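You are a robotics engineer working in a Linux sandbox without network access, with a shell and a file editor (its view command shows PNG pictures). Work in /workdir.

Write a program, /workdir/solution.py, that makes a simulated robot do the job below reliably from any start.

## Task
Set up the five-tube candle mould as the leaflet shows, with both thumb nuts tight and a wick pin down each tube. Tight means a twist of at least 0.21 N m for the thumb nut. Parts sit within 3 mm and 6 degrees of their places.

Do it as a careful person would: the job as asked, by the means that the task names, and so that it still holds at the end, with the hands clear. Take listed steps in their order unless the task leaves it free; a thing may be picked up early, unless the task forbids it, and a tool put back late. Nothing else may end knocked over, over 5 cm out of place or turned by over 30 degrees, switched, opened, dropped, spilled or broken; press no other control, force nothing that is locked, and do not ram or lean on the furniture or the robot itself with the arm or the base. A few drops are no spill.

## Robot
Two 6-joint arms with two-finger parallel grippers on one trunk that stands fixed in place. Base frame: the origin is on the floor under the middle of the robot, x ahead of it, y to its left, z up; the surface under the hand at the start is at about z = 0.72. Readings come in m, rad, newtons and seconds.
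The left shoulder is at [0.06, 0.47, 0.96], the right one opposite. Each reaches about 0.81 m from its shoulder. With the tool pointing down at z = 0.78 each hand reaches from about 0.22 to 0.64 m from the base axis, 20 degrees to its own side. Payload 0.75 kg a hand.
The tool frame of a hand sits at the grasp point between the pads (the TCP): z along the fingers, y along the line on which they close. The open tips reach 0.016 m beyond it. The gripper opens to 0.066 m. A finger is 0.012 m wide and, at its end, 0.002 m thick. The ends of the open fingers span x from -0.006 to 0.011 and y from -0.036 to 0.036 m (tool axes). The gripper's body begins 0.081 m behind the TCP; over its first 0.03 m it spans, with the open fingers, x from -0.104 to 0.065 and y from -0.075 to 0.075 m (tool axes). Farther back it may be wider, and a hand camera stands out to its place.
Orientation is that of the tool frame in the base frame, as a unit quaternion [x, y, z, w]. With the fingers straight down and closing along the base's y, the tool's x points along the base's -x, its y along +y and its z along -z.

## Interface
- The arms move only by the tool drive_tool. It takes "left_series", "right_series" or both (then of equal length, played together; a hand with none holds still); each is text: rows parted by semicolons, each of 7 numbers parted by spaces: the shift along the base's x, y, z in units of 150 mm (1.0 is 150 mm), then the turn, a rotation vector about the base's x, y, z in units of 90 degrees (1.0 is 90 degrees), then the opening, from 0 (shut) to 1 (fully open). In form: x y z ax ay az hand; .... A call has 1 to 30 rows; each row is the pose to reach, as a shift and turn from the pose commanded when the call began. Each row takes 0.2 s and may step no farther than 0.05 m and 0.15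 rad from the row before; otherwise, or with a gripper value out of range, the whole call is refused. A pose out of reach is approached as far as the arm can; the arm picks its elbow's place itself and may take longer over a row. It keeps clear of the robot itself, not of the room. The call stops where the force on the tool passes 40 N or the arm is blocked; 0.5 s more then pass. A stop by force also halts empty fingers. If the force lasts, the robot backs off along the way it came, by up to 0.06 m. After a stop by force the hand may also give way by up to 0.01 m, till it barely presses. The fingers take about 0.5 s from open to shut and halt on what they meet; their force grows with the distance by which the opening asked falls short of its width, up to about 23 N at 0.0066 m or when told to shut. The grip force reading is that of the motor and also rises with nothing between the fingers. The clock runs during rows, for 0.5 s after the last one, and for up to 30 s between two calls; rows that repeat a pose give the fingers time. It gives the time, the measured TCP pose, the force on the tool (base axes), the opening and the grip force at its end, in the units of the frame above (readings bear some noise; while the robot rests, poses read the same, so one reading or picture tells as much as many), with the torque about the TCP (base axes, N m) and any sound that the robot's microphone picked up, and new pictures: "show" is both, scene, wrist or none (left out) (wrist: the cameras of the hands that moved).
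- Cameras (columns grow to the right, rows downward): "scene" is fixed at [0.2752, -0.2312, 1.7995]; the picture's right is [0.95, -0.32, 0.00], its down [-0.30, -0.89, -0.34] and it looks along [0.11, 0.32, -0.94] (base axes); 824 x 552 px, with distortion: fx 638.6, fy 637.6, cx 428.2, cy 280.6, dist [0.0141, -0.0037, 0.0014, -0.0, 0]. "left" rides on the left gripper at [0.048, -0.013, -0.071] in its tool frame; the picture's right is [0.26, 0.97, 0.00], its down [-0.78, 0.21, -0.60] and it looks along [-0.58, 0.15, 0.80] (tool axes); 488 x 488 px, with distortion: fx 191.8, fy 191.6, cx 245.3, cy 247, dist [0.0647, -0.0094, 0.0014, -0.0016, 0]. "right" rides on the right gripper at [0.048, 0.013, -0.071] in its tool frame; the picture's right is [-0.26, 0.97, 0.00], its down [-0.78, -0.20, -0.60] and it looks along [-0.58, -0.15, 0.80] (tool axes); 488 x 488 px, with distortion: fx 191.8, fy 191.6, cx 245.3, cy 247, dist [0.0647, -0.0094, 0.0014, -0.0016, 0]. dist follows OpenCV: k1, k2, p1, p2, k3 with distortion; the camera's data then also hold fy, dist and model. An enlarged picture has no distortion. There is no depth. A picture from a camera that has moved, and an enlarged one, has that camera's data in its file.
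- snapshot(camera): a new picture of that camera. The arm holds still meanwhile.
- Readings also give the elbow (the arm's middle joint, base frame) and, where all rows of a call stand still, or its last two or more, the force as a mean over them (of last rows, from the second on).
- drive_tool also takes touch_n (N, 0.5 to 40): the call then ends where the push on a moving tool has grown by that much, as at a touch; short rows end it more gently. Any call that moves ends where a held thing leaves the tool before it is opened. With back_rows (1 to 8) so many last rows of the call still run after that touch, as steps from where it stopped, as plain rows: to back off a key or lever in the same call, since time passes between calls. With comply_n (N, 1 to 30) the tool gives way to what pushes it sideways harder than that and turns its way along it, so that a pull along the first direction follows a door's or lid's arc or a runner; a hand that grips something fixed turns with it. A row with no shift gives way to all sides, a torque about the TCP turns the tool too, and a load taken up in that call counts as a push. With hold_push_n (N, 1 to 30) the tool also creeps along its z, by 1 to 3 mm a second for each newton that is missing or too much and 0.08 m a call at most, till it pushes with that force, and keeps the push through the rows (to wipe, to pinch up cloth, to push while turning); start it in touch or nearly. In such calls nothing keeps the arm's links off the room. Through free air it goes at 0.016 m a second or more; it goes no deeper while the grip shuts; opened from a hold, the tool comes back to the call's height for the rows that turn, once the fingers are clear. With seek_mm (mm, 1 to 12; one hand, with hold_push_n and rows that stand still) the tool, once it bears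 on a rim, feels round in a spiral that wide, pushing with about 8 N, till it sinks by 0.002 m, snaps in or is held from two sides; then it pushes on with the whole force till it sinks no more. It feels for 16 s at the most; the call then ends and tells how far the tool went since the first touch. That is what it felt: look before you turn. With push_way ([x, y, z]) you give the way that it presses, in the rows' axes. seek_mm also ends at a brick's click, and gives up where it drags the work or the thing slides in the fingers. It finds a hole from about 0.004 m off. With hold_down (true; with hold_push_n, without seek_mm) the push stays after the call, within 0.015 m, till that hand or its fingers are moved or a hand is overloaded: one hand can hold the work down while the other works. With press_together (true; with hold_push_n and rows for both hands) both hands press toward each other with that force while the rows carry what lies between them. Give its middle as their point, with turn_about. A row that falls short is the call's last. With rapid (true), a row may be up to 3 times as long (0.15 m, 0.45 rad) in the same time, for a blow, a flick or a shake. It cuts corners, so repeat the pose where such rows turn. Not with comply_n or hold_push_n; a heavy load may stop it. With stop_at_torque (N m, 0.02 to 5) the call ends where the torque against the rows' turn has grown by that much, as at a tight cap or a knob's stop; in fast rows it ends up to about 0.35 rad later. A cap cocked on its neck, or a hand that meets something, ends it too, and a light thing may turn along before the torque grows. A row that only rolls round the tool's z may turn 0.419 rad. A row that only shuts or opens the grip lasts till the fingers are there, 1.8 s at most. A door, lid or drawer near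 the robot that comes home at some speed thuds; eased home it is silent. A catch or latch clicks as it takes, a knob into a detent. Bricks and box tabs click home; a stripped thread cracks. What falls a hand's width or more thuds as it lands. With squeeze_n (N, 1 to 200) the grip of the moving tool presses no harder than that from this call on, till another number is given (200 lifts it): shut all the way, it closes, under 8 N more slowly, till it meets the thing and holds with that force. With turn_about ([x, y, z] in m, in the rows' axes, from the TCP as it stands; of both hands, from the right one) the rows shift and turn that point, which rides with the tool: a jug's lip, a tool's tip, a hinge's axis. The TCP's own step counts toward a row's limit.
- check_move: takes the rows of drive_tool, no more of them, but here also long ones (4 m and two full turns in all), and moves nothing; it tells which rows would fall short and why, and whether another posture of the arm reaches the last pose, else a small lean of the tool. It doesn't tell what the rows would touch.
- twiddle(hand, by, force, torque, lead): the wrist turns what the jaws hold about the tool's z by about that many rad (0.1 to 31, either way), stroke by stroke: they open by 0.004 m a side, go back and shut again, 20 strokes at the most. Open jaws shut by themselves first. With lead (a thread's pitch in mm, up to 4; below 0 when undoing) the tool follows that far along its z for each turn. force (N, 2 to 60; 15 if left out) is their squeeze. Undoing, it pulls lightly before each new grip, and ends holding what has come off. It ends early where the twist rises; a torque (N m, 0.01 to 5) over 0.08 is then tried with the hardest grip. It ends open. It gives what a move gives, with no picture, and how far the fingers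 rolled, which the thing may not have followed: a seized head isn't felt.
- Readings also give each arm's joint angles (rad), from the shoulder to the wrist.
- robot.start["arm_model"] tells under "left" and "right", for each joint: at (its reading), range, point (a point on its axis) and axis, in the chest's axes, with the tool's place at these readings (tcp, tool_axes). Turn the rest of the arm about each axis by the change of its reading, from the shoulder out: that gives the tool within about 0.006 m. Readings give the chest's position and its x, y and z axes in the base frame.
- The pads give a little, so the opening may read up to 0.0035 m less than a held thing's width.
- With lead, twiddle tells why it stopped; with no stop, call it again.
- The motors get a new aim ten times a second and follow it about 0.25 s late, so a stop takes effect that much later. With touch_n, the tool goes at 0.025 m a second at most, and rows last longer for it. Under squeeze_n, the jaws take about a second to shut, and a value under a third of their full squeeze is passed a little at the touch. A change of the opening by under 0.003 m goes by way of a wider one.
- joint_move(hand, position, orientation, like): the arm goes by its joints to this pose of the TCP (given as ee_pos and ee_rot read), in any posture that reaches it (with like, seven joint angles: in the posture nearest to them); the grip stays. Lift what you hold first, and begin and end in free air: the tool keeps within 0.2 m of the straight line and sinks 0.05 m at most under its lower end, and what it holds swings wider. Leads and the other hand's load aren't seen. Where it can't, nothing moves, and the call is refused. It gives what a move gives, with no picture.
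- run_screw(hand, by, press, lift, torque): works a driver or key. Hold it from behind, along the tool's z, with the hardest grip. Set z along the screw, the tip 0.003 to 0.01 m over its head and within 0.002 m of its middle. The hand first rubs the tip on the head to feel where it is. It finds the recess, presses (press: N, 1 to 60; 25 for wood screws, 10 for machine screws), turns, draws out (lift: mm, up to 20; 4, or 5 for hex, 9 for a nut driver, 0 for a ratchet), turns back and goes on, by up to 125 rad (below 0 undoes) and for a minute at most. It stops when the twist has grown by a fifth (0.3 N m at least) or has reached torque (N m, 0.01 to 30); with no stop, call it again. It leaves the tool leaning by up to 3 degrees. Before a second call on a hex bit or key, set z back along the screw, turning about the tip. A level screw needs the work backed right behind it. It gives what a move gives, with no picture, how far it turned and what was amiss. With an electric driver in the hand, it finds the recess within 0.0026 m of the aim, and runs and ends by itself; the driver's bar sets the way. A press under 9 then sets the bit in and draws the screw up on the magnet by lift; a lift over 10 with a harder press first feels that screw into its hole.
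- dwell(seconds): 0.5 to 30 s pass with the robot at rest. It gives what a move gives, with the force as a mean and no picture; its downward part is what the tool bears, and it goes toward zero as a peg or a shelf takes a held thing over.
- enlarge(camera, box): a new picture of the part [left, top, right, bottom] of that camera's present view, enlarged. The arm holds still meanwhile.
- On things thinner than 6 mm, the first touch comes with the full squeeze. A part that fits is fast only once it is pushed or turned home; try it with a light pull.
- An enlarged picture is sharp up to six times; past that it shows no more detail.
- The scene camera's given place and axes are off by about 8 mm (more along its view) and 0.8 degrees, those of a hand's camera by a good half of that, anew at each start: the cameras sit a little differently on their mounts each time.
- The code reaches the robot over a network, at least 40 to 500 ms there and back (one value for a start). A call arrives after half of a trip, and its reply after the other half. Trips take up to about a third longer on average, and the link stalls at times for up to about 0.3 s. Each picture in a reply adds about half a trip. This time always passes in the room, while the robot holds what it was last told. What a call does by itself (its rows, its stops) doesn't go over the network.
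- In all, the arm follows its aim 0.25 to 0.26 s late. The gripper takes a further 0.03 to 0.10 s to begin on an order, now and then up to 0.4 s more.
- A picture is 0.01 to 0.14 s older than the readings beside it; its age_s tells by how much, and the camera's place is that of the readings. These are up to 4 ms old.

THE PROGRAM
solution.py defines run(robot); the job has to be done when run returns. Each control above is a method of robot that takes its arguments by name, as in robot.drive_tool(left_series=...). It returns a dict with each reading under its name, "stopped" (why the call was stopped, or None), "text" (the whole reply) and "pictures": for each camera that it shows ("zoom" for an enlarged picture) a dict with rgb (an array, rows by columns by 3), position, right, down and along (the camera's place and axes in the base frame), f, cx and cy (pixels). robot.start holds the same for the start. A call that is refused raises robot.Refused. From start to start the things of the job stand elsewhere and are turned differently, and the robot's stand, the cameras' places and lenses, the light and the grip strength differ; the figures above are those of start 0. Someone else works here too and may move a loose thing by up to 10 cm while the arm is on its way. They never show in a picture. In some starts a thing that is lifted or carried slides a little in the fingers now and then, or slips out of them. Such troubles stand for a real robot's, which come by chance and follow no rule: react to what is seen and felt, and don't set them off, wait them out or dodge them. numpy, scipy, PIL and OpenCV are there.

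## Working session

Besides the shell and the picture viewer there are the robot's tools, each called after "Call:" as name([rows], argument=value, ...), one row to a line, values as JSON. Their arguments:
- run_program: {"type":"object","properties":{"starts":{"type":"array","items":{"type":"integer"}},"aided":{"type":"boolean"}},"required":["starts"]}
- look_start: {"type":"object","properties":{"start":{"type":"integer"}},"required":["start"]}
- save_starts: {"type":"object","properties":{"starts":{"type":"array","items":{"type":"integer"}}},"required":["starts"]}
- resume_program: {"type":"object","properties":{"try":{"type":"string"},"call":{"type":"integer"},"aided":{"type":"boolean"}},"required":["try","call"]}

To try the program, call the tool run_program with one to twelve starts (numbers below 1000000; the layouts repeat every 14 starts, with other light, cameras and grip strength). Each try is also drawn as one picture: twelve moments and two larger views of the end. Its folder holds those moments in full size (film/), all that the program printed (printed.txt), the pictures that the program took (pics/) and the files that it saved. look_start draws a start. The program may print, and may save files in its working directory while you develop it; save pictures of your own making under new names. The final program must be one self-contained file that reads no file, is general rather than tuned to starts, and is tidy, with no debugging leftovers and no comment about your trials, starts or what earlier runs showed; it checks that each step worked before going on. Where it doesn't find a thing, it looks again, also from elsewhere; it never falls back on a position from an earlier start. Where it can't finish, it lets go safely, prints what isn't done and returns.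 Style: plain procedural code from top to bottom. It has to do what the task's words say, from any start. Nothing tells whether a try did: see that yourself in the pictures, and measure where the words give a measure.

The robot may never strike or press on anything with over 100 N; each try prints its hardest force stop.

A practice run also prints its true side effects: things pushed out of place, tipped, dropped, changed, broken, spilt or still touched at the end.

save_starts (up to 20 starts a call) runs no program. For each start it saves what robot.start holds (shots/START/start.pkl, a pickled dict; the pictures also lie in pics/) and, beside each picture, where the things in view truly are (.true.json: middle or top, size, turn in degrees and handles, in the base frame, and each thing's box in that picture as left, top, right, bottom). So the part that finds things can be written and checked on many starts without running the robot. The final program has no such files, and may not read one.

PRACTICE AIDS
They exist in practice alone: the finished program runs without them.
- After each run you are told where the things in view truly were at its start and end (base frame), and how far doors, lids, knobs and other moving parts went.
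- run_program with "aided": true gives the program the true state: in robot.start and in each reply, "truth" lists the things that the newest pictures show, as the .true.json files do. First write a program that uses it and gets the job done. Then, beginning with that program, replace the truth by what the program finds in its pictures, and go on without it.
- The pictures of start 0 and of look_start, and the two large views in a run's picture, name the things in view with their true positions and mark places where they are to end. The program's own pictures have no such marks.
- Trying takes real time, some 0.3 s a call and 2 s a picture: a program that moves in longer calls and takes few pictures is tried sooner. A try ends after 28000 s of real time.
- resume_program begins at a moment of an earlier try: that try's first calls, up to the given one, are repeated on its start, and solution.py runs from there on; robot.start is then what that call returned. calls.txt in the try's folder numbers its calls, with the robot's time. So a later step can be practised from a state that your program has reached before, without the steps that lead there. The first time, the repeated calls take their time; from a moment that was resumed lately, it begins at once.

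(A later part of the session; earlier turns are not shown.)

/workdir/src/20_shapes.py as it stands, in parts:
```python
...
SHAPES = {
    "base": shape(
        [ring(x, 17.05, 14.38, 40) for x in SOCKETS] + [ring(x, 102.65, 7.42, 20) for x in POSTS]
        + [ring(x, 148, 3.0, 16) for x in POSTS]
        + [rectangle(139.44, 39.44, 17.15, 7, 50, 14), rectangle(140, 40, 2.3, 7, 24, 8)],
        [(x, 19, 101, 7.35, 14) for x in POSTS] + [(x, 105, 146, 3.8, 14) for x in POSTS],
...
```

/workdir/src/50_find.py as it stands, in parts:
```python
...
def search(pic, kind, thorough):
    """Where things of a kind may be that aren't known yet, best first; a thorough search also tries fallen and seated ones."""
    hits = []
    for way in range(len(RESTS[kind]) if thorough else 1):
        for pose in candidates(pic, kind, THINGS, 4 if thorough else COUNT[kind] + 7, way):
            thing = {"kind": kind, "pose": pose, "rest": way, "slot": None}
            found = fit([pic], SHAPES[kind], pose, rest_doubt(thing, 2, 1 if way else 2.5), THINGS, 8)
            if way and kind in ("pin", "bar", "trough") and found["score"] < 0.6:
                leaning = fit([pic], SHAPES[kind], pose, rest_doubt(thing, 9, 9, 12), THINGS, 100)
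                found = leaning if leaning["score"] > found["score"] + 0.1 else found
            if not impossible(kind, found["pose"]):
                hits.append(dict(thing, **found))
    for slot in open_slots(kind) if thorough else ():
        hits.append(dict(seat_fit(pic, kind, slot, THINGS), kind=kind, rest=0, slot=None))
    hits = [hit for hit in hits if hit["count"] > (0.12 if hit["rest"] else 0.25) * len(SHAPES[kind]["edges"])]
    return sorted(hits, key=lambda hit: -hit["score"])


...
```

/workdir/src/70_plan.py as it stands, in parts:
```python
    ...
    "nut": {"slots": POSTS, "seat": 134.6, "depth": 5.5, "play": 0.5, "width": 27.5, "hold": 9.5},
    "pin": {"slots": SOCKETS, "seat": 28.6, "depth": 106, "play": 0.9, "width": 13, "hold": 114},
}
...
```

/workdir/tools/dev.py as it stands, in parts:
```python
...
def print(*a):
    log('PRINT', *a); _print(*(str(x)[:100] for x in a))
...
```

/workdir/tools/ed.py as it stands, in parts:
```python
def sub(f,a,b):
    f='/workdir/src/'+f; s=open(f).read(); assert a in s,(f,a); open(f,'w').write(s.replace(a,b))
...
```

```bash
cd /workdir; cat src/80_handle.py src/90_run.py
```

```text
# ---------------------------------------------------------------- taking and setting parts

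def sight(hand, thing, doubt):
    """Fit a thing to a fresh picture of the hand's camera."""
    pic = look_at(hand, points_of(thing["kind"], thing["pose"]), 28)
    return fit([pic], SHAPES[thing["kind"]], thing["pose"], doubt, besides(thing))


def resight(hand, thing, doubt):
    """Measure a thing again; one that isn't there any more is forgotten."""
    found = sight(hand, thing, doubt)
    if found["score"] < least_score(thing) - 0.08 or found["count"] < 25:
        forget(thing)
        raise Trouble("the %s is not where it was" % thing["kind"])
    thing["pose"] = found["pose"]
    return found


def sight_mould(hand, near):
    """Measure where the mould stands, as this hand sees it."""
    form, pose, held = mould_shape(), base_pose(), ARM[hand]["held"]
    if held:
        held["pose"] = tool_pose(hand) @ held["in_hand"]
    points = apply(pose, form["edges"][:, :3])
    pic = look_at(hand, points[norm(points[:, :2] - near[:2, 3], axis=1) < 130], 10)
    found = fit([pic], form, pose, spread(2, 2, 0.7, 0.15, 0.15, 0.6), loose())
    if found["score"] < 0.35:
        raise Trouble("the mould is not where it was")
    set_base(upright(found["pose"] @ inv(pose) @ near) @ inv(upright(near)) @ pose)


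def sight_held(hand):
    """Measure how the part lies in the fingers."""
    thing = ARM[hand]["held"]
    pic = look_at(hand, points_of(thing["kind"], tool_pose(hand) @ thing["in_hand"]), 25)
    doubt = spread(1.5, 0.4, 1.5, 1, 3, 1, inv(thing["in_hand"]) @ shift(*PAD))
    for widen, draws in ((1, 24), (16, 120)):
        found = fit([pic], SHAPES[thing["kind"]], pic["tool"] @ thing["in_hand"], doubt * widen, draws=draws)
        if found["score"] > 0.36:
            thing.update(pose=found["pose"], in_hand=inv(pic["tool"]) @ found["pose"])
            return
    raise Trouble("the %s can't be made out in the fingers" % thing["kind"])


def shut_on(hand, thing, hold, squeeze=200):
    """Shut the fingers on a point of a part, and check by their opening that they have it."""
    in_hand, width = inv(tool_pose(hand)) @ thing["pose"], PARTS[thing["kind"]]["width"]
    if not any(EMPTY_GAP < grip(hand, 0, squeeze_n=squeeze) < width + 2.5 for _ in range(2)):
        grip(hand, width + TAKE_ROOM)
        raise Trouble("the fingers have missed the %s" % thing["kind"])
    thing.update(slot=None, in_hand=shift(y=-apply(in_hand, hold)[1]) @ in_hand)
    ARM[hand]["held"] = thing


def close_in(hand, thing, tool, squeeze):
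    """Come down on a part, looking for it again twice, and grip it. Gives the tool's pose."""
    kind, way = thing["kind"], way_out(tool)
    grasp, hold = inv(thing["pose"]) @ tool, apply(inv(thing["pose"]) @ tool, PAD)
    for across in (4, 1.5):
        pose = resight(hand, thing, rest_doubt(thing, across, 1))["pose"]
        tool = pose @ grasp if COUNT[kind] == 1 or thing["rest"] else shift(*apply(pose, hold) - apply(tool, PAD)) @ tool
        if across > 2:
            go(hand, shift(*way * (22 + (kind == "tube") * 10)) @ tool)
    line_up(hand, tool, [PAD], 0, 1.0, way)
    shut_on(hand, thing, hold, squeeze)
    thing["home"] = thing["pose"]
    return tool


def seize(hand, thing, tool, squeeze=200):
    park(HANDS[hand == "left"])
    rise(hand)
    ARM[hand]["gap"] = PARTS[thing["kind"]]["width"] + TAKE_ROOM
    travel(hand, tool)
    go(hand, shift(*22 * way_out(tool) + (28 + (thing["kind"] == "tube") * 10) * UP) @ tool)
    return close_in(hand, thing, tool, squeeze)


def on_mould(kind, pose):
    return (np.abs(points_of(kind, inv(base_pose()) @ pose)[:, :2]) < [140, 35]).all(1).any()


def pin_depth(pose):
    """How deep a pin stands in the mould or in its block."""
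    return PARTS["pin"]["depth"] if on_mould("pin", pose) else 42


def take(hand, thing, tool):
    """Pick a part up. A pin is drawn out with a light grip, in which it can swivel instead of binding in its hole."""
    if thing["kind"] == "pin" and not thing["rest"]:
        tool = seize(hand, thing, tool, 2.5)
        try:
            for above in range(15, pin_depth(thing["pose"]) + 25, 20):
                go(hand, shift(z=above) @ tool, 8)
        finally:
            grip(hand, 0, squeeze_n=200)
    else:
        go(hand, shift(z=25) @ seize(hand, thing, tool), 8)
    sight_held(hand)


def carry_over(hand, target):
    """Bring the held part high over the target. Gives the tool pose in which it is to be left there."""
    planned = leave_pose(hand, target)
    if planned is None:
        raise Trouble("the %s hand can't set the %s down there" % (hand, ARM[hand]["held"]["kind"]))
    travel(hand, planned)
    sight_held(hand)
    return planned


def tool_for(hand, target, planned):
    """The tool pose nearest to the planned one that holds the part upright at the target."""
    thing = ARM[hand]["held"]
    yaw = yaw_of(inv(target) @ planned @ thing["in_hand"])
    if COUNT[thing["kind"]] == 1:
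        yaw = np.pi * round(yaw / np.pi)
    return target @ turn("z", yaw) @ inv(thing["in_hand"])


def let_go(hand):
    """Take the push off, open the fingers a little and draw them up."""
    thing, arm = ARM[hand]["held"], ARM[hand]
    tool = tool_pose(hand)
    thing["pose"], arm["held"] = tool @ thing["in_hand"], None
    go(hand, shift(z=2) @ tool)
    grip(hand, PARTS[thing["kind"]]["width"] + LEAVE_ROOM)
    if abs(tool[2, 1]) > 0.1:
        tool = shift(*18 * way_out(tool)) @ tool
        go(hand, tool, 8)
    go(hand, shift(z=35) @ tool, 8)


def lead_points(thing):
    """The points of the held part that enter first, in the tool's frame."""
    return apply(thing["in_hand"], [(x, 0, 0) for x in (POSTS if COUNT[thing["kind"]] == 1 else [0])])


def set_down(hand, spot):
    """Stand the held part on the table, or lay it there if it was picked up fallen."""
    thing = ARM[hand]["held"]
    if thing["rest"]:
        goal = spot @ inv(thing["in_hand"])
        travel(hand, goal)
    else:
        goal = tool_for(hand, spot, carry_over(hand, spot))
    go(hand, shift(z=12) @ goal)
    lower(hand, goal, [PAD])
    let_go(hand)


def put_down(hand):
    """Empty the hand: a pin goes back into the hole it came from, another part onto free table."""
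    thing = ARM[hand]["held"]
    if thing["rest"]:
        return set_down(hand, thing["home"])
    if thing["kind"] != "pin":
        spots = free_spots(thing, {hand, nearest_hand(base_pose())}, 20)
        return set_down(hand, next((spot for spot in spots if leave_pose(hand, spot) is not None), thing["home"]))
    depth = pin_depth(thing["home"])
    hole = shift(*apply(thing["home"], depth * UP) - depth * UP)
    goal = tool_for(hand, hole, carry_over(hand, hole))
    go(hand, shift(z=depth + 22) @ goal)
    sight_held(hand)
    goal = tool_for(hand, hole, goal)
    line_up(hand, goal, lead_points(thing), depth + 2.5, 0.5)
    if lower(hand, goal, lead_points(thing), (10, depth - 4)) > depth - 30:
        raise Trouble("the pin does not go back into its hole")
    let_go(hand)


def sight_seat(hand, slot, planned):
    """Measure the mould from just over the seat, or from beside it where the load or the hand's lean hides it."""
    kind = ARM[hand]["held"]["kind"]
    entry = shift(z=PARTS[kind]["depth"]) @ aim_for(kind, slot)
    over = shift(z=22) @ tool_for(hand, entry, planned)
    steps = []
    if COUNT[kind] == 1:
        eye = (inv(base_pose()) @ over @ ARM[hand]["mount"])[1, 3]
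        near, far = min(2.5 * abs(eye) - 110, 0), 110 + 2.5 * abs(eye)
        steps = [np.sign(eye) * step * base_pose()[:2, 1] for step in (near, 0.7 * near, far, 0.4 * near)]
    elif kind == "pin" and lean_of(over @ DOWN) > 30 * DEG:
        steps = [-60 * over[:2, 2]]
    views = [shift(*step) @ over for step in steps if joint_room(hand, inverse(hand, shift(*step) @ over)) > 0.02]
    go(hand, (views + [over])[0], 20)
    sight_mould(hand, entry)
    if views:
        go(hand, over, 20)


def aim_for(kind, slot):
    """Where a part has to be let go, given how the seal or the bar sits that guides it."""
    target = shift(z=THREAD * (kind == "nut")) @ slot_pose(kind, slot)
    for guide in of_kind({"tube": "seal", "pin": "bar"}.get(kind)):
        for mouth in apply(guide["pose"], [(x, 0, 22) for x in (SOCKETS if kind == "pin" else [0])]):
            if guide["slot"] is not None and norm(mouth[:2] - target[:2, 3]) < 5:
                target[:2, 3] = mouth[:2]
    return target


def off_seat(kind, slot, pose):
    """How far a part, at the height where it is held, is from where it belongs."""
    return apply(inv(slot_pose(kind, slot)) @ pose, PARTS[kind]["hold"] * UP) - PARTS[kind]["hold"] * UP


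def sits_true(kind, slot, pose):
    off = off_seat(kind, slot, pose)
    return norm(off[:2]) < 3 and -5 < off[2] < 2.5 and lean_of(pose) < 4 * DEG


def check_seat(hand, thing, slot):
    """Look at a part that was let go, and may have tipped or dropped since; it counts as set in only where it sits true."""
    kind, others = thing["kind"], besides(thing)
    pic = look_at(hand, [points_of(kind, thing["pose"]), points_of(kind, slot_pose(kind, slot))], 28)
    found = fit([pic], SHAPES[kind], thing["pose"], spread(1, 1, 1.5, 0.7, 0.7, 0.5), others)
    if found["score"] < 0.5 or not sits_true(kind, slot, found["pose"]):
        tipped = fit([pic], SHAPES[kind], thing["pose"], spread(2, 2, 3, 7, 7, 7), others)
        found = max(found, tipped, seat_fit(pic, kind, slot, others), key=lambda f: f["score"])
    thing["pose"] = found["pose"]
    if found["score"] < 0.36 or not sits_true(kind, slot, found["pose"]):
        raise Trouble("the %s does not sit in its place" % kind)
    thing.update(slot=slot, seat=shift(z=-off_seat(kind, slot, found["pose"])[2]) @ inv(base_pose()) @ found["pose"])


def lower_pin(hand, slot, goal):
    """Lower a pin by its tip through the bar, then by its head, since it swivels in the fingers, into the seal."""
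    thing = ARM[hand]["held"]
    height = 52 + lower(hand, shift(z=52) @ goal, lead_points(thing), (-40, PARTS["pin"]["depth"] - 56))
    for aside in (0, 1.5, -1.5):
        if 4 < height < 60:
            if height < 25:
                go(hand, shift(z=32) @ goal, 8)
            sight_mould(hand, shift(z=PARTS["pin"]["depth"]) @ aim_for("pin", slot))
            goal = tool_for(hand, aim_for("pin", slot), goal)
            height = lower(hand, shift(*aside * goal[:2, 0]) @ goal, [PAD])
    return height


def set_in(hand, slot):
    """Put the held part into its seat in the mould; once it has entered, it is not pulled out again."""
    thing = ARM[hand]["held"]
    kind, depth = thing["kind"], PARTS[thing["kind"]]["depth"]
    planned = carry_over(hand, slot_pose(kind, slot))
    for _ in range(3):
        sight_seat(hand, slot, planned)
        sight_held(hand)
        goal = tool_for(hand, aim_for(kind, slot), planned)
        line_up(hand, goal, lead_points(thing), depth + 2.5, PARTS[kind]["play"])
        height = lower_pin(hand, slot, goal) if kind == "pin" else lower(hand, goal, lead_points(thing), (10, depth - 4))
        if height < np.clip(depth - 9, 2.2, 60):
            let_go(hand)
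            return screw_down(thing, slot) if kind == "nut" else check_seat(hand, thing, slot)
        go(hand, shift(z=depth + 14) @ goal, 8)
    raise Trouble("the %s does not go in" % kind)


def push_home(thing, slot):
    """Take a fresh hold of a part that has stuck on its way in, and ease it down."""
    way = plan(thing["kind"], thing["pose"], slot_pose(thing["kind"], slot), besides(thing))
    if way["cost"] == np.inf:
        raise Trouble("no hand gets at the %s" % thing["kind"])
    hand = way["hand"]
    seize(hand, thing, way["take"])
    goal = shift(z=(slot_pose(thing["kind"], slot) - thing["pose"])[2, 3]) @ tool_pose(hand)
    lower(hand, goal, lead_points(thing))
    let_go(hand)
    check_seat(hand, thing, slot)


def drag_out(nut):
    """Draw a nut that no hand gets at into the open, with a pin as a hook, and put the pin back."""
    pin, way, (start, end) = plan_drag(nut)
    hand = way["hand"]
    take(hand, pin, way["take"])
    travel(hand, start)
    go(hand, shift(z=35) @ start)
    sight_held(hand)
    hook = tool_for(hand, shift(z=3) @ upright(nut["pose"]), start)
    line_up(hand, hook, lead_points(pin), 14, 1.0)
    go(hand, hook, 4)
    pull = (end - hook)[:2, 3]
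    go(hand, shift(*pull) @ hook, 5)
    nut["pose"] = shift(*pull) @ nut["pose"]
    go(hand, shift(*pull, 25) @ hook, 8)
    sight_held(hand)
    put_down(hand)
    survey()


def locate(thing):
    """Measure a fallen part from two sides, as it may lean on something."""
    middle = middle_of(thing["kind"], thing["pose"])
    hand, doubt = nearest_hand(shift(*middle)), rest_doubt(thing, 5, 3, 8)
    across = (thing["pose"] @ inv(RESTS[thing["kind"]][thing["rest"]][0]))[:3, 1]
    for side in (-70, 70):
        hover(hand, middle + side * across)
        doubt = inv(inv(doubt) + resight(hand, thing, doubt)["info"] / 4) + spread(1, 1, 1, 0.3, 0.3, 0.3)


def take_over(hand, thing, grasp):
    """Grip a part that the other hand holds out, looking at it twice on the way."""
    hold = apply(grasp, PAD)
    for back, across in ((50, 4), (24, 1.5)):
        go(hand, thing["pose"] @ grasp @ shift(z=-back), 15)
        found = sight(hand, thing, spread(across, across, across, 1.5, 1.5, 1.5, shift(*hold)))
        if found["score"] < 0.36:
            raise Trouble("the %s can't be made out in the other hand" % thing["kind"])
        thing["pose"] = found["pose"]
    for back in (18, 0, 0, 0, 0):
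        if norm(apply(tool_pose(hand), PAD) - apply(thing["pose"], hold)) > 1.5:
            go(hand, thing["pose"] @ grasp @ shift(z=-back), 6)
    shut_on(hand, thing, hold)


def pass_over(thing, way):
    """Hand a part that was picked up fallen to the other hand, which takes it from its top."""
    giver, taker, gap = way["giver"], way["hand"], PARTS[thing["kind"]]["width"] + TAKE_ROOM
    park(giver)
    ARM[taker]["gap"] = gap
    travel(taker, stand_off(taker, way["meeting"] @ way["taken"] @ shift(z=-50)))
    travel(giver, stand_off(giver, way["meeting"] @ way["given"]))
    try:
        go(giver, way["meeting"] @ way["given"], 15)
        sight_held(giver)
        take_over(taker, thing, way["taken"])
        ARM[giver]["held"] = None
        thing.update(rest=0, home=way["spot"])
        grip(giver, gap)
    finally:
        empty, grasp = (giver, way["given"]) if ARM[taker]["held"] else (taker, way["taken"])
        clear = way["meeting"] @ grasp @ shift(z=-50)
        go(empty, clear, 10)
        go(empty, stand_off(empty, clear))
        park(empty)
    sight_held(taker)


def swing(hand, grasp, angle, rise, pace, **options):
    """Turn the hand about the axis of the nut that it has, or would have, in this grasp."""
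    take_bearings(hand)
    way = eased(abs(angle) / pace)
    tools = tool_pose(hand) @ inv(grasp) @ turn("z", way * angle) @ shift(z=way * rise) @ grasp
    return drive(hand, inverse(hand, tools), **options)


def screw_down(thing, slot):
    """Run a nut that stands on its post down the thread, till one fresh grip after another meets the full twist."""
    hand, grasp, start, end = plan_strokes(slot)
    park(HANDS[hand == "left"])
    rise(hand)
    ARM[hand]["gap"] = PARTS["nut"]["width"] + TAKE_ROOM
    height, stops = (thing["pose"] - slot_pose("nut", slot))[2, 3], 0
    to_turn = height / PITCH * 2 * np.pi
    travel(hand, slot_pose("nut", slot) @ turn("z", start) @ grasp)
    while to_turn > -45:
        go(hand, shift(z=height + 14) @ slot_pose("nut", slot) @ turn("z", start) @ grasp, 8)
        sight_mould(hand, slot_pose("nut", slot))
        thing["pose"] = shift(z=height) @ slot_pose("nut", slot)
        found = sight(hand, thing, spread(0.5, 0.5, 2, 0.7, 0.7, 10))
        if found["score"] < 0.36:
            raise Trouble("the nut is not on its post")
        height = (found["pose"] - slot_pose("nut", slot))[2, 3]
        if stops > 2 and height < 4:
            return thing.update(slot=slot, seat=shift(slot, 0, PARTS["nut"]["seat"]) @ turn("z", yaw_of(inv(base_pose()) @ found["pose"])))
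        if stops > 5:
            raise Trouble("the nut binds on its thread")
        line_up(hand, shift(z=0.85 * height) @ slot_pose("nut", slot) @ turn("z", start) @ grasp, [PAD], 0, 0.7)
        grip(hand, 0, squeeze_n=200)
        go(hand, shift(z=-1.5) @ tool_pose(hand))
        angle, pace = (0.9, 0.06) if stops else (1.9, 0.07) if height < 2 else (np.inf, 0.11)
        angle = min(angle, start - end)
        advance = PITCH * angle / (2 * np.pi)
        stopped = swing(hand, grasp, -angle, -advance, pace, stop_at_torque=TIGHT * (1.35 if to_turn > -18 else 1.05))
        stops = stops + 1 if "torque" in str(stopped) else max(stops - 0.5, 0)
        height, to_turn = height - advance, to_turn - angle
        grip(hand, PARTS["nut"]["width"] + TAKE_ROOM)
        turned = start - yaw_of(inv(base_pose()) @ tool_pose(hand) @ inv(grasp))
        swing(hand, grasp, (turned + 0.5) % (2 * np.pi) - 0.5, 14, 0.13)
    raise Trouble("the nut does not get tight")


# ---------------------------------------------------------------- the job

def has_entered(thing, slot):
    off = inv(aim_for(thing["kind"], slot)) @ thing["pose"]
    return norm(off[:2, 3]) < 4 and -12 < off[2, 3] < PARTS[thing["kind"]]["depth"] - 2 and lean_of(off) < 8 * DEG


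def leave_at_halt(thing, way):
    if way["slot"] is None:
        return set_down(way["hand"], way["spot"])
    next_slot = open_slots(thing["kind"])[-1]
    set_in(way["hand"], way["slot"])
    if way["slot"] != next_slot:
        thing["slot"] = None


def move_to_halt(thing, way):
    take(way["hand"], thing, way["take"])
    leave_at_halt(thing, way)


def stand_up(thing):
    """Set a fallen part upright again."""
    locate(thing)
    way = plan_pass(thing)
    if way["cost"] == np.inf:
        forget(thing)
        raise Trouble("the hands can't stand the fallen %s up" % thing["kind"])
    take(way["giver"], thing, thing["pose"] @ way["given"])
    pass_over(thing, way)
    leave_at_halt(thing, way)


def make_room(thing):
    """Deal with a part that no hand can bring to its place."""
    look_closer(thing["pose"][:3, 3])
    blocking = in_the_way(thing)
    for other in blocking:
        if other["kind"] != "pin":
            halt = plan_halt(other, slot_pose(other["kind"], open_slots(other["kind"])[-1]))
            if halt["cost"] < np.inf:
                return move_to_halt(other, halt)
    if thing["kind"] == "nut" and plan("nut", thing["pose"], thing["pose"], besides(thing))["cost"] == np.inf:
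        return drag_out(thing)
    raise Trouble("no hand can bring the %s to its place" % thing["kind"])


def fit_one(kind):
    """Bring one more part of this kind into the mould, or at least nearer to it."""
    things = sorted(loose(kind), key=lambda t: -t["pose"][1, 3])
    things = [t for t in things if on_mould(kind, t["pose"])] or things
    if not things:
        raise Trouble("no %s is in sight" % kind)
    slots = open_slots(kind)[::-1]
    for slot in slots:
        if kind not in ("seal", "pin") and has_entered(things[0], slot):
            return screw_down(things[0], slot) if kind == "nut" else push_home(things[0], slot)
    pairs = [(t, slots[0]) for t in things] if kind == "pin" else zip(things, slots)
    ways = [(plan(kind, t["pose"], slot_pose(kind, slot), besides(t)), t, slot) for t, slot in pairs]
    for way, thing, slot in sorted(ways, key=lambda w: w[0]["cost"]):
        if way["cost"] > (25 if kind == "pin" else 10):
            halt = plan_halt(thing, slot_pose(kind, slot))
            if halt["cost"] + 3 < way["cost"]:
                return move_to_halt(thing, halt)
        if way["cost"] < np.inf:
            take(way["hand"], thing, way["take"])
            return set_in(way["hand"], slot)
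    make_room(things[0])


def lay_ready():
    """Move the trough, the bar and the nuts clear while the hands can still get at them past the mould."""
    later = [{"kind": "tube", "pose": slot_pose("tube", slot)} for slot in SOCKETS]
    for thing in loose("trough") + loose("bar") + loose("nut"):
        kind = thing["kind"]
        target = thing["pose"] if kind == "nut" else slot_pose(kind, 0)
        cost = plan(kind, thing["pose"], target, besides(thing) + later)["cost"]
        if cost > (25 if kind == "nut" else 10):
            halt = plan_halt(thing, slot_pose(kind, open_slots(kind)[0]), later)
            if halt["cost"] < cost:
                move_to_halt(thing, halt)
        if kind != "nut":
            later.append({"kind": kind, "pose": target})


def parts_to_fit():
    return [kind for kind in PARTS for _ in range(COUNT[kind] - len(of_kind(kind)) + len(loose(kind)))]


def next_step():
    kind = parts_to_fit()[0]
    if not THINGS:
        calibrate()
    if WORLD.get("surveyed for") != kind:
        survey()
        WORLD["surveyed for"] = kind
    for hand in HANDS:
        held = ARM[hand]["held"]
        if held and held["kind"] == kind == "pin" and not held["rest"] and WORLD["setbacks"] % 2:
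            for slot in open_slots(kind)[::-1]:
                if leave_pose(hand, slot_pose(kind, slot)) is not None:
                    return leave_at_halt(held, {"hand": hand, "slot": slot})
        if held:
            put_down(hand)
    for thing in loose():
        if thing["rest"] and (thing["kind"] != "pin" or kind == "pin"):
            stand_up(thing)
    if kind == "tube" and len(open_slots(kind)) == COUNT[kind]:
        lay_ready()
    if open_slots(kind):
        fit_one(kind)


def run(robot):
    set_up(robot)
    steps_in_vain = 0
    while parts_to_fit() and steps_in_vain < 12:
        before = len(parts_to_fit())
        try:
            next_step()
        except (Trouble, robot.Refused) as trouble:
            print("Setback:", trouble)
            WORLD["setbacks"] += 1
            WORLD["surveyed for"] = None
        steps_in_vain += 1
        if len(parts_to_fit()) < before:
            steps_in_vain = WORLD["setbacks"] = 0
    for clear in (put_down, put_down, park):
        for hand in HANDS:
            try:
                if ARM[hand]["held"] or clear is park:
                    clear(hand)
            except (Trouble, robot.Refused) as trouble:
                print("Setback:", trouble)
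    print("Not done; still to be fitted: " + ", ".join(parts_to_fit()) if parts_to_fit() else "The mould is set up.")
```

```bash
cd /workdir; cat tools/dev.py; cat build.sh; cat tools/sm.sh tools/lg.sh; cat tools/ed.py; cat tools/t_plan.py
```

```text
# ================================================================ DEV ONLY
import time, pickle, traceback, os
np.set_printoptions(precision=2, suppress=True, linewidth=220)
cv2.setNumThreads(1)
DEV = dict(n=0, calls=0, log=None, last=None, depth=0)
_print = print
def log(*a):
    DEV['log'].write('%4d %6.1f ' % (DEV['calls'], WORLD.get('readings', {}).get('t', 0)) + '  ' * DEV['depth'] + ' '.join(str(x) for x in a) + '\n'); DEV['log'].flush()
def print(*a):
    log('PRINT', *a); _print(*(str(x)[:100] for x in a))
def v6(T): return to_vector(T) * [1, 1, 1, 57.3, 57.3, 57.3]
def brief(x):
    if isinstance(x, dict) and 'kind' in x: return '%s@%s' % (x['kind'], x['pose'][:3, 3].round(0))
    if isinstance(x, np.ndarray) and x.shape == (4, 4): return '%s/%.0f' % (x[:3, 3].round(1), min(lean_of(x), np.pi - lean_of(x)) / DEG)
    if isinstance(x, dict): return '{%s}' % ' '.join('%s=%s' % (k, brief(v)) for k, v in x.items() if k in ('cost', 'hand', 'spot', 'score'))
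    if isinstance(x, float): return '%.2f' % x
    if isinstance(x, (list, tuple, np.ndarray)) and len(x) > 6: return '[%d]' % len(x)
    if isinstance(x, (list, tuple)): return '(%s)' % ' '.join(map(brief, x))
    return str(x)
def traced(name):
    f = globals().get(name)
    if f is None: return
    def g(*a, **k):
        log('>' + name, *map(brief, a)); DEV['depth'] += 1
        try: r = f(*a, **k)
        finally: DEV['depth'] -= 1
        if r is not None: log('<' + name, brief(r))
        return r
    globals()[name] = g
_call = call
def call(control, **k):
    r = _call(control, **k); DEV['calls'] += 1
    if control == 'snapshot' and r.get('truth'): DEV['truth'] = r['truth']
    if control in ('drive_tool', 'twiddle', 'dwell'):
        h = k.get('hand') or ('left' if 'left_series' in k else 'right' if 'right_series' in k else DEV.get('h', 'left')); DEV['h'] = h
        A, T = aimed_pose(h), tool_pose(h)
        snd = [l for l in r['text'].replace('. ', '\n').split('\n') if any(w in l.lower() for w in ('sound', 'click', 'thud', 'crack', 'heard'))]
        log('  .', control[:2], h[0], T[:3, 3].round(1), 'e', (T - A)[:3, 3].round(1), v6(T @ inv(A))[3:].round(1), 'F', np.array(r[h + '_contact_force']).round(0), 'Mz', r[h + '_moment'][2], 'g %.1f' % finger_gap(h), 'f %.0f' % r[h + '_finger_force'], r['stopped'] or '', *snd)
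    return r
_fit = fit
def fit(pics, form, prior, cov, others=(), draws=24):
    r = _fit(pics, form, prior, cov, others, draws); pic = pics[0]
    if pic['rgb'].shape[1] < 900 and r['count'] > 11:
        DEV['n'] += 1; z = 1.5
        im = cv2.resize(pic['rgb'][..., ::-1], None, fx=z, fy=z, interpolation=cv2.INTER_CUBIC)
        for u in project(pic, apply(r['pose'], visible_edges(pic, form, r['pose'], others)[:, :3])):
            cv2.circle(im, tuple(int(v) for v in np.round(((u + .5) * z - .5) * 16)), 12, (0, 255, 255), -1, cv2.LINE_AA, 4)
        cv2.putText(im, '%d %.2f' % (DEV['n'], r['score']), (4, 26), 0, .9, (255, 0, 255), 2)
        cv2.imwrite('f%03d.jpg' % DEV['n'], im, [1, 85])
        pickle.dump(dict(pic={k: v for k, v in pic.items() if k != 'smooth'}, form=form, prior=prior, cov=cov, others=list(others), draws=draws, result=r), DEV['fits'])
        log('  fit f%03d score %.2f n %d d' % (DEV['n'], r['score'], r['count']), v6(inv(prior) @ r['pose']).round(1))
    return r
for _n in 'calibrate survey take set_in set_down sight_seat line_up lower let_go sight_held sight_mould plan_halt screw_down lay_ready park check_seat push_home plan_strokes put_down look_closer drag_out make_room in_the_way find_mould stand_up plan_pass locate take_over pass_over lower_pin'.split(): traced(_n)
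_fit_one = fit_one
def fit_one(*a):
    pickle.dump(dict(ARM=ARM, THINGS=THINGS, WORLD={k: v for k, v in WORLD.items() if k not in ('robot', 'readings', 'overview')}), open('state%04d.pkl' % DEV['calls'], 'wb'))
    log('STEP', *a)
    return _fit_one(*a)
_take_stock = take_stock
def take_stock(pic, *a):
    before = {id(t) for t in THINGS}; keep = list(THINGS); _take_stock(pic, *a)
    log('STOCK gone', *[brief(t) for t in keep if id(t) not in map(id, THINGS)], 'new', *[brief(t) + '/%.0f' % (lean_of(t['pose']) / DEG) for t in THINGS if id(t) not in before and len(before) > 1], 'missing', missing())
    if pic['rgb'].shape[1] > 900:
        cv2.imwrite('o%04d.jpg' % DEV['calls'], pic['rgb'][..., ::-1], [1, 92])
        pickle.dump(({k: v for k, v in pic.items() if k != 'smooth'}, keep, WORLD['table']), open('o%04d.pkl' % DEV['calls'], 'wb'))
        log('SET', *['%s%.2f/%d' % (t['kind'][:2], f['score'], f['count']) for t in THINGS if t['slot'] is not None for f in [_fit([pic], SHAPES[t['kind']], t['pose'], spread(1, 1, .5, .3, .3, 8 if t['kind'] == 'nut' else .3), besides(t), 6)]])
_run = run
def run(robot):
    DEV.update(log=open('log.txt', 'w'), fits=open('fits.pkl', 'wb'), n=0, calls=0, depth=0); t0 = time.time()
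    try: globals().get('main', _run)(robot)
    except Exception: log(traceback.format_exc()); _print(traceback.format_exc()[-400:])
    for h in HANDS: log('CAL', h, ARM[h]['offset'] / DEG, v6(ARM[h]['remount']))
    for t in THINGS: log('THING', t['kind'], t['slot'], v6(t['pose']).round(1), v6(t['seat']).round(1) if t['slot'] is not None else '')
    call('snapshot', camera='scene')
    for u in DEV.get('truth', ()): log('TRUE', u['name'], u.get('centre'), u.get('yaw'), u.get('tilt'))
    _print('real %.0f cpu %.0f sim %.0f' % (time.time() - t0, time.process_time(), WORLD['readings']['t'])); DEV['fits'].close()
def restore(robot, run, n):
    st = pickle.load(open('/workdir/runs/%s/state%04d.pkl' % (run, n), 'rb'))
    ARM.update(st['ARM']); THINGS[:] = st['THINGS']; WORLD.update(st['WORLD']); WORLD.update(robot=robot, readings=dict(robot.start))
    if 'lenses' not in st: st['lenses'] = {c: robot.snapshot(camera=c)['pictures'][c] for c in ('scene', 'left', 'right')}; DEV['calls'] += 3
    robot.start['pictures'] = st['lenses']
    for h in HANDS: take_bearings(h)
def load_fit(run, n):
    f = open('/workdir/runs/%s/fits.pkl' % run, 'rb')
    for i in range(n): d = pickle.load(f)
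    return d
#!/bin/bash
cd /workdir
if [ "$1" = dev ]; then shift; cat src/*.py tools/dev.py "$@" > solution.py; else cat src/*.py > solution.py; fi
python3 -m py_compile solution.py && wc -l solution.py
#!/bin/bash
for d in /workdir/runs/$1*; do echo -n "== $(basename $d): "; grep "STEP\|<lower\|PRINT\|>set_down" $d/log.txt | awk '{if($3=="STEP")printf "| %s %s:",$1,$4; else if($3=="<lower") printf " %.1f",$4; else if($3=="PRINT") printf " !"; else printf " (down)"}'; echo; done
#!/bin/bash
# lg.sh run [from to]: log without moves, or with moves for a range of calls
f=/workdir/runs/$1/log.txt
if [ -n "$2" ]; then awk -v a=$2 -v b=$3 '$1>=a && $1<=b' $f | sed 's/  */ /g' | cut -c1-170; else grep -v '  \. \|>park\|>sight\|>line_up\|>lower\|>let_go' $f | sed 's/  */ /g' | cut -c1-130; fi
def sub(f,a,b):
    f='/workdir/src/'+f; s=open(f).read(); assert a in s,(f,a); open(f,'w').write(s.replace(a,b))
def block(f,start,end,new):
    f='/workdir/src/'+f; s=open(f).read(); a=s.index(start); b=s.index(end,a+1) if end else len(s); open(f,'w').write(s[:a]+new+s[b:])
# offline dry run of the planning of the whole job: t_plan.py seed [layouts]
exec(open('tools/off.py').read())
import types,copy
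cv2.setNumThreads(1)
M=pickle.load(open('v/mos.pkl','rb')); ST=pickle.load(open('shots/0/start.pkl','rb'))
C=pickle.load(open('v/things.pkl','rb')) if os.path.exists('v/things.pkl') else {}
for s in M:
    set_up(types.SimpleNamespace(start=ST)); pic,tr=M[s]
    if s not in C:
        tb=[t for t in tr if t['name']=='mould base'][0]
        B=fit([pic],SHAPES['base'],candidates(pic,'base',[],1)[0],spread(5,5,12,1,1,1.5))['pose']
        y=tb['yaw']*DEG; y+=np.pi*round((yaw_of(B)-y)/np.pi); U=shift(tb['centre'][0]*1000,tb['centre'][1]*1000,720)@turn('z',y); pic['pose']=U@inv(B)@pic['pose']
        THINGS.append(dict(kind='base',pose=U,slot=0,seat=np.eye(4))); take_stock(pic); C[s]=(list(THINGS),pic['pose']); pic.pop('smooth')
        e=[min(norm(t['pose'][:2,3]-np.array(u['centre'][:2])*1000) for t in THINGS) for u in tr]
        print(s,{k:len(of_kind(k)) for k in COUNT if len(of_kind(k))!=COUNT[k]},'max err %.1f'%max(e))
        pickle.dump(C,open('v/things.pkl','wb'))
def take(hand,thing,tool):
    thing['in_hand']=inv(tool)@thing['pose']; ARM[hand]['held']=thing
    print(' %s%.0f'%(hand[0],lean_of(tool@DOWN)/DEG),end='')
    print('/%.0f'%clearance(hand,tool[None],PARTS[thing['kind']]['width']+TAKE_ROOM,besides(thing))[0],end='')
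def put(hand,T):
    th=ARM[hand]['held']; tool=leave_pose(hand,T); th['pose']=tool@th['in_hand']; ARM[hand]['held']=None
    print('/%.0f'%clearance(hand,tool[None],PARTS[th['kind']]['width']+LEAVE_ROOM,besides(th))[0],end=''); return th
def set_in(hand,slot):
    th=put(hand,slot_pose(ARM[hand]['held']['kind'],slot)); th.update(slot=slot,seat=inv(base_pose())@th['pose'])
    if th['kind']=='nut':
        h,g,a,b=plan_strokes(slot); print('[%s tilt %.0f span %.0f]'%(h[0],lean_of(g@DOWN)/DEG,(a-b)/DEG),end='')
    if th['kind']=='pin': print('@%d'%slot,end='')
def set_down(hand,spot): put(hand,spot); print('v(%.0f,%.0f)'%tuple(spot[:2,3]),end='')
def look_closer(p): pass
def drag_out(nut):
    pin,way,(a,b)=plan_drag(nut); nut['pose']=shift(*(b-a)[:2,3])@nut['pose']; print(' drag',pin['pose'][:2,3].round(),'lean %.0f'%(lean_of(a@DOWN)/DEG),(b-a)[:2,3].round(),(inv(a)@b)[:3,3].round(),end='')
seed=int(sys.argv[1])
for s in C:
    if sys.argv[2:] and str(s%14) not in sys.argv[2:]: continue
    set_up(types.SimpleNamespace(start=ST)); rng=np.random.default_rng(seed*100+s)
    for h in HANDS: ARM[h]['offset']=rng.normal(size=6)*np.array([.8,.4,.4,2.5,1.5,2])*DEG*(seed>0)
    THINGS[:]=copy.deepcopy(C[s][0]); WORLD['overview']=dict(M[s][0],pose=C[s][1]); print('L%d'%(s%14),end=':'); t0=time.time()
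    for kind in PARTS:
        print(' |',kind,end='')
        try:
            if kind=='tube': lay_ready()
            for n in range(14):
                if open_slots(kind): fit_one(kind)
        except Trouble as e: print(' !!',e,end='')
        for t,slot in zip(loose(kind),open_slots(kind)): print(' XX',t['pose'][:2,3].round(),end=''); t.update(pose=slot_pose(kind,slot),slot=slot)
        for h in HANDS: ARM[h]['held']=None
    print(' t %.0f'%(time.time()-t0),flush=True)
```

```bash
cd /workdir; cat > /tmp/e.py <<'E'
exec(open('/workdir/tools/ed.py').read())
sub('50_find.py','''hit["count"] > (0.12 if hit["rest"] else 0.25) * len(SHAPES[kind]["edges"])]''','''hit["count"] > max(24, (0.12 if hit["rest"] else 0.25) * len(SHAPES[kind]["edges"]))]''')
sub('70_plan.py','"hold": 114','"hold": 116')
E
python3 /tmp/e.py; python3 - <<'E'
exec(open('/workdir/tools/off.py').read())
for k in SHAPES: print(k,len(SHAPES[k]['edges']))
E
rm v/things.pkl; time python3 tools/t_plan.py 0 99
```

```text
base 464
seal 144
tube 120
trough 480
bar 462
nut 160
pin 104
rack 312
block 182
cup 144
3 {'cup': 2} max err 1.7
6 {'cup': 3} max err 3.6
9 {'cup': 0} max err 2.0
14 {} max err 1.4
15 {'cup': 3} max err 3.3
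16 {'cup': 0} max err 5.1
18 {'cup': 2} max err 2.1
19 {} max err 2.3
21 {'cup': 0} max err 1.3
22 {'cup': 2} max err 3.5
24 {} max err 5.0
25 {'cup': 2} max err 1.9
26 {} max err 3.1
27 {} max err 3.5
real	2m48.184s
user	2m45.069s
sys	0m2.078s
```

```bash
cd /workdir; ./build.sh dev; df -h /workdir | tail -1; du -sh runs
```

```text
2091 solution.py
/dev/vda        252G   15G   67G  19% /
13G	runs
```

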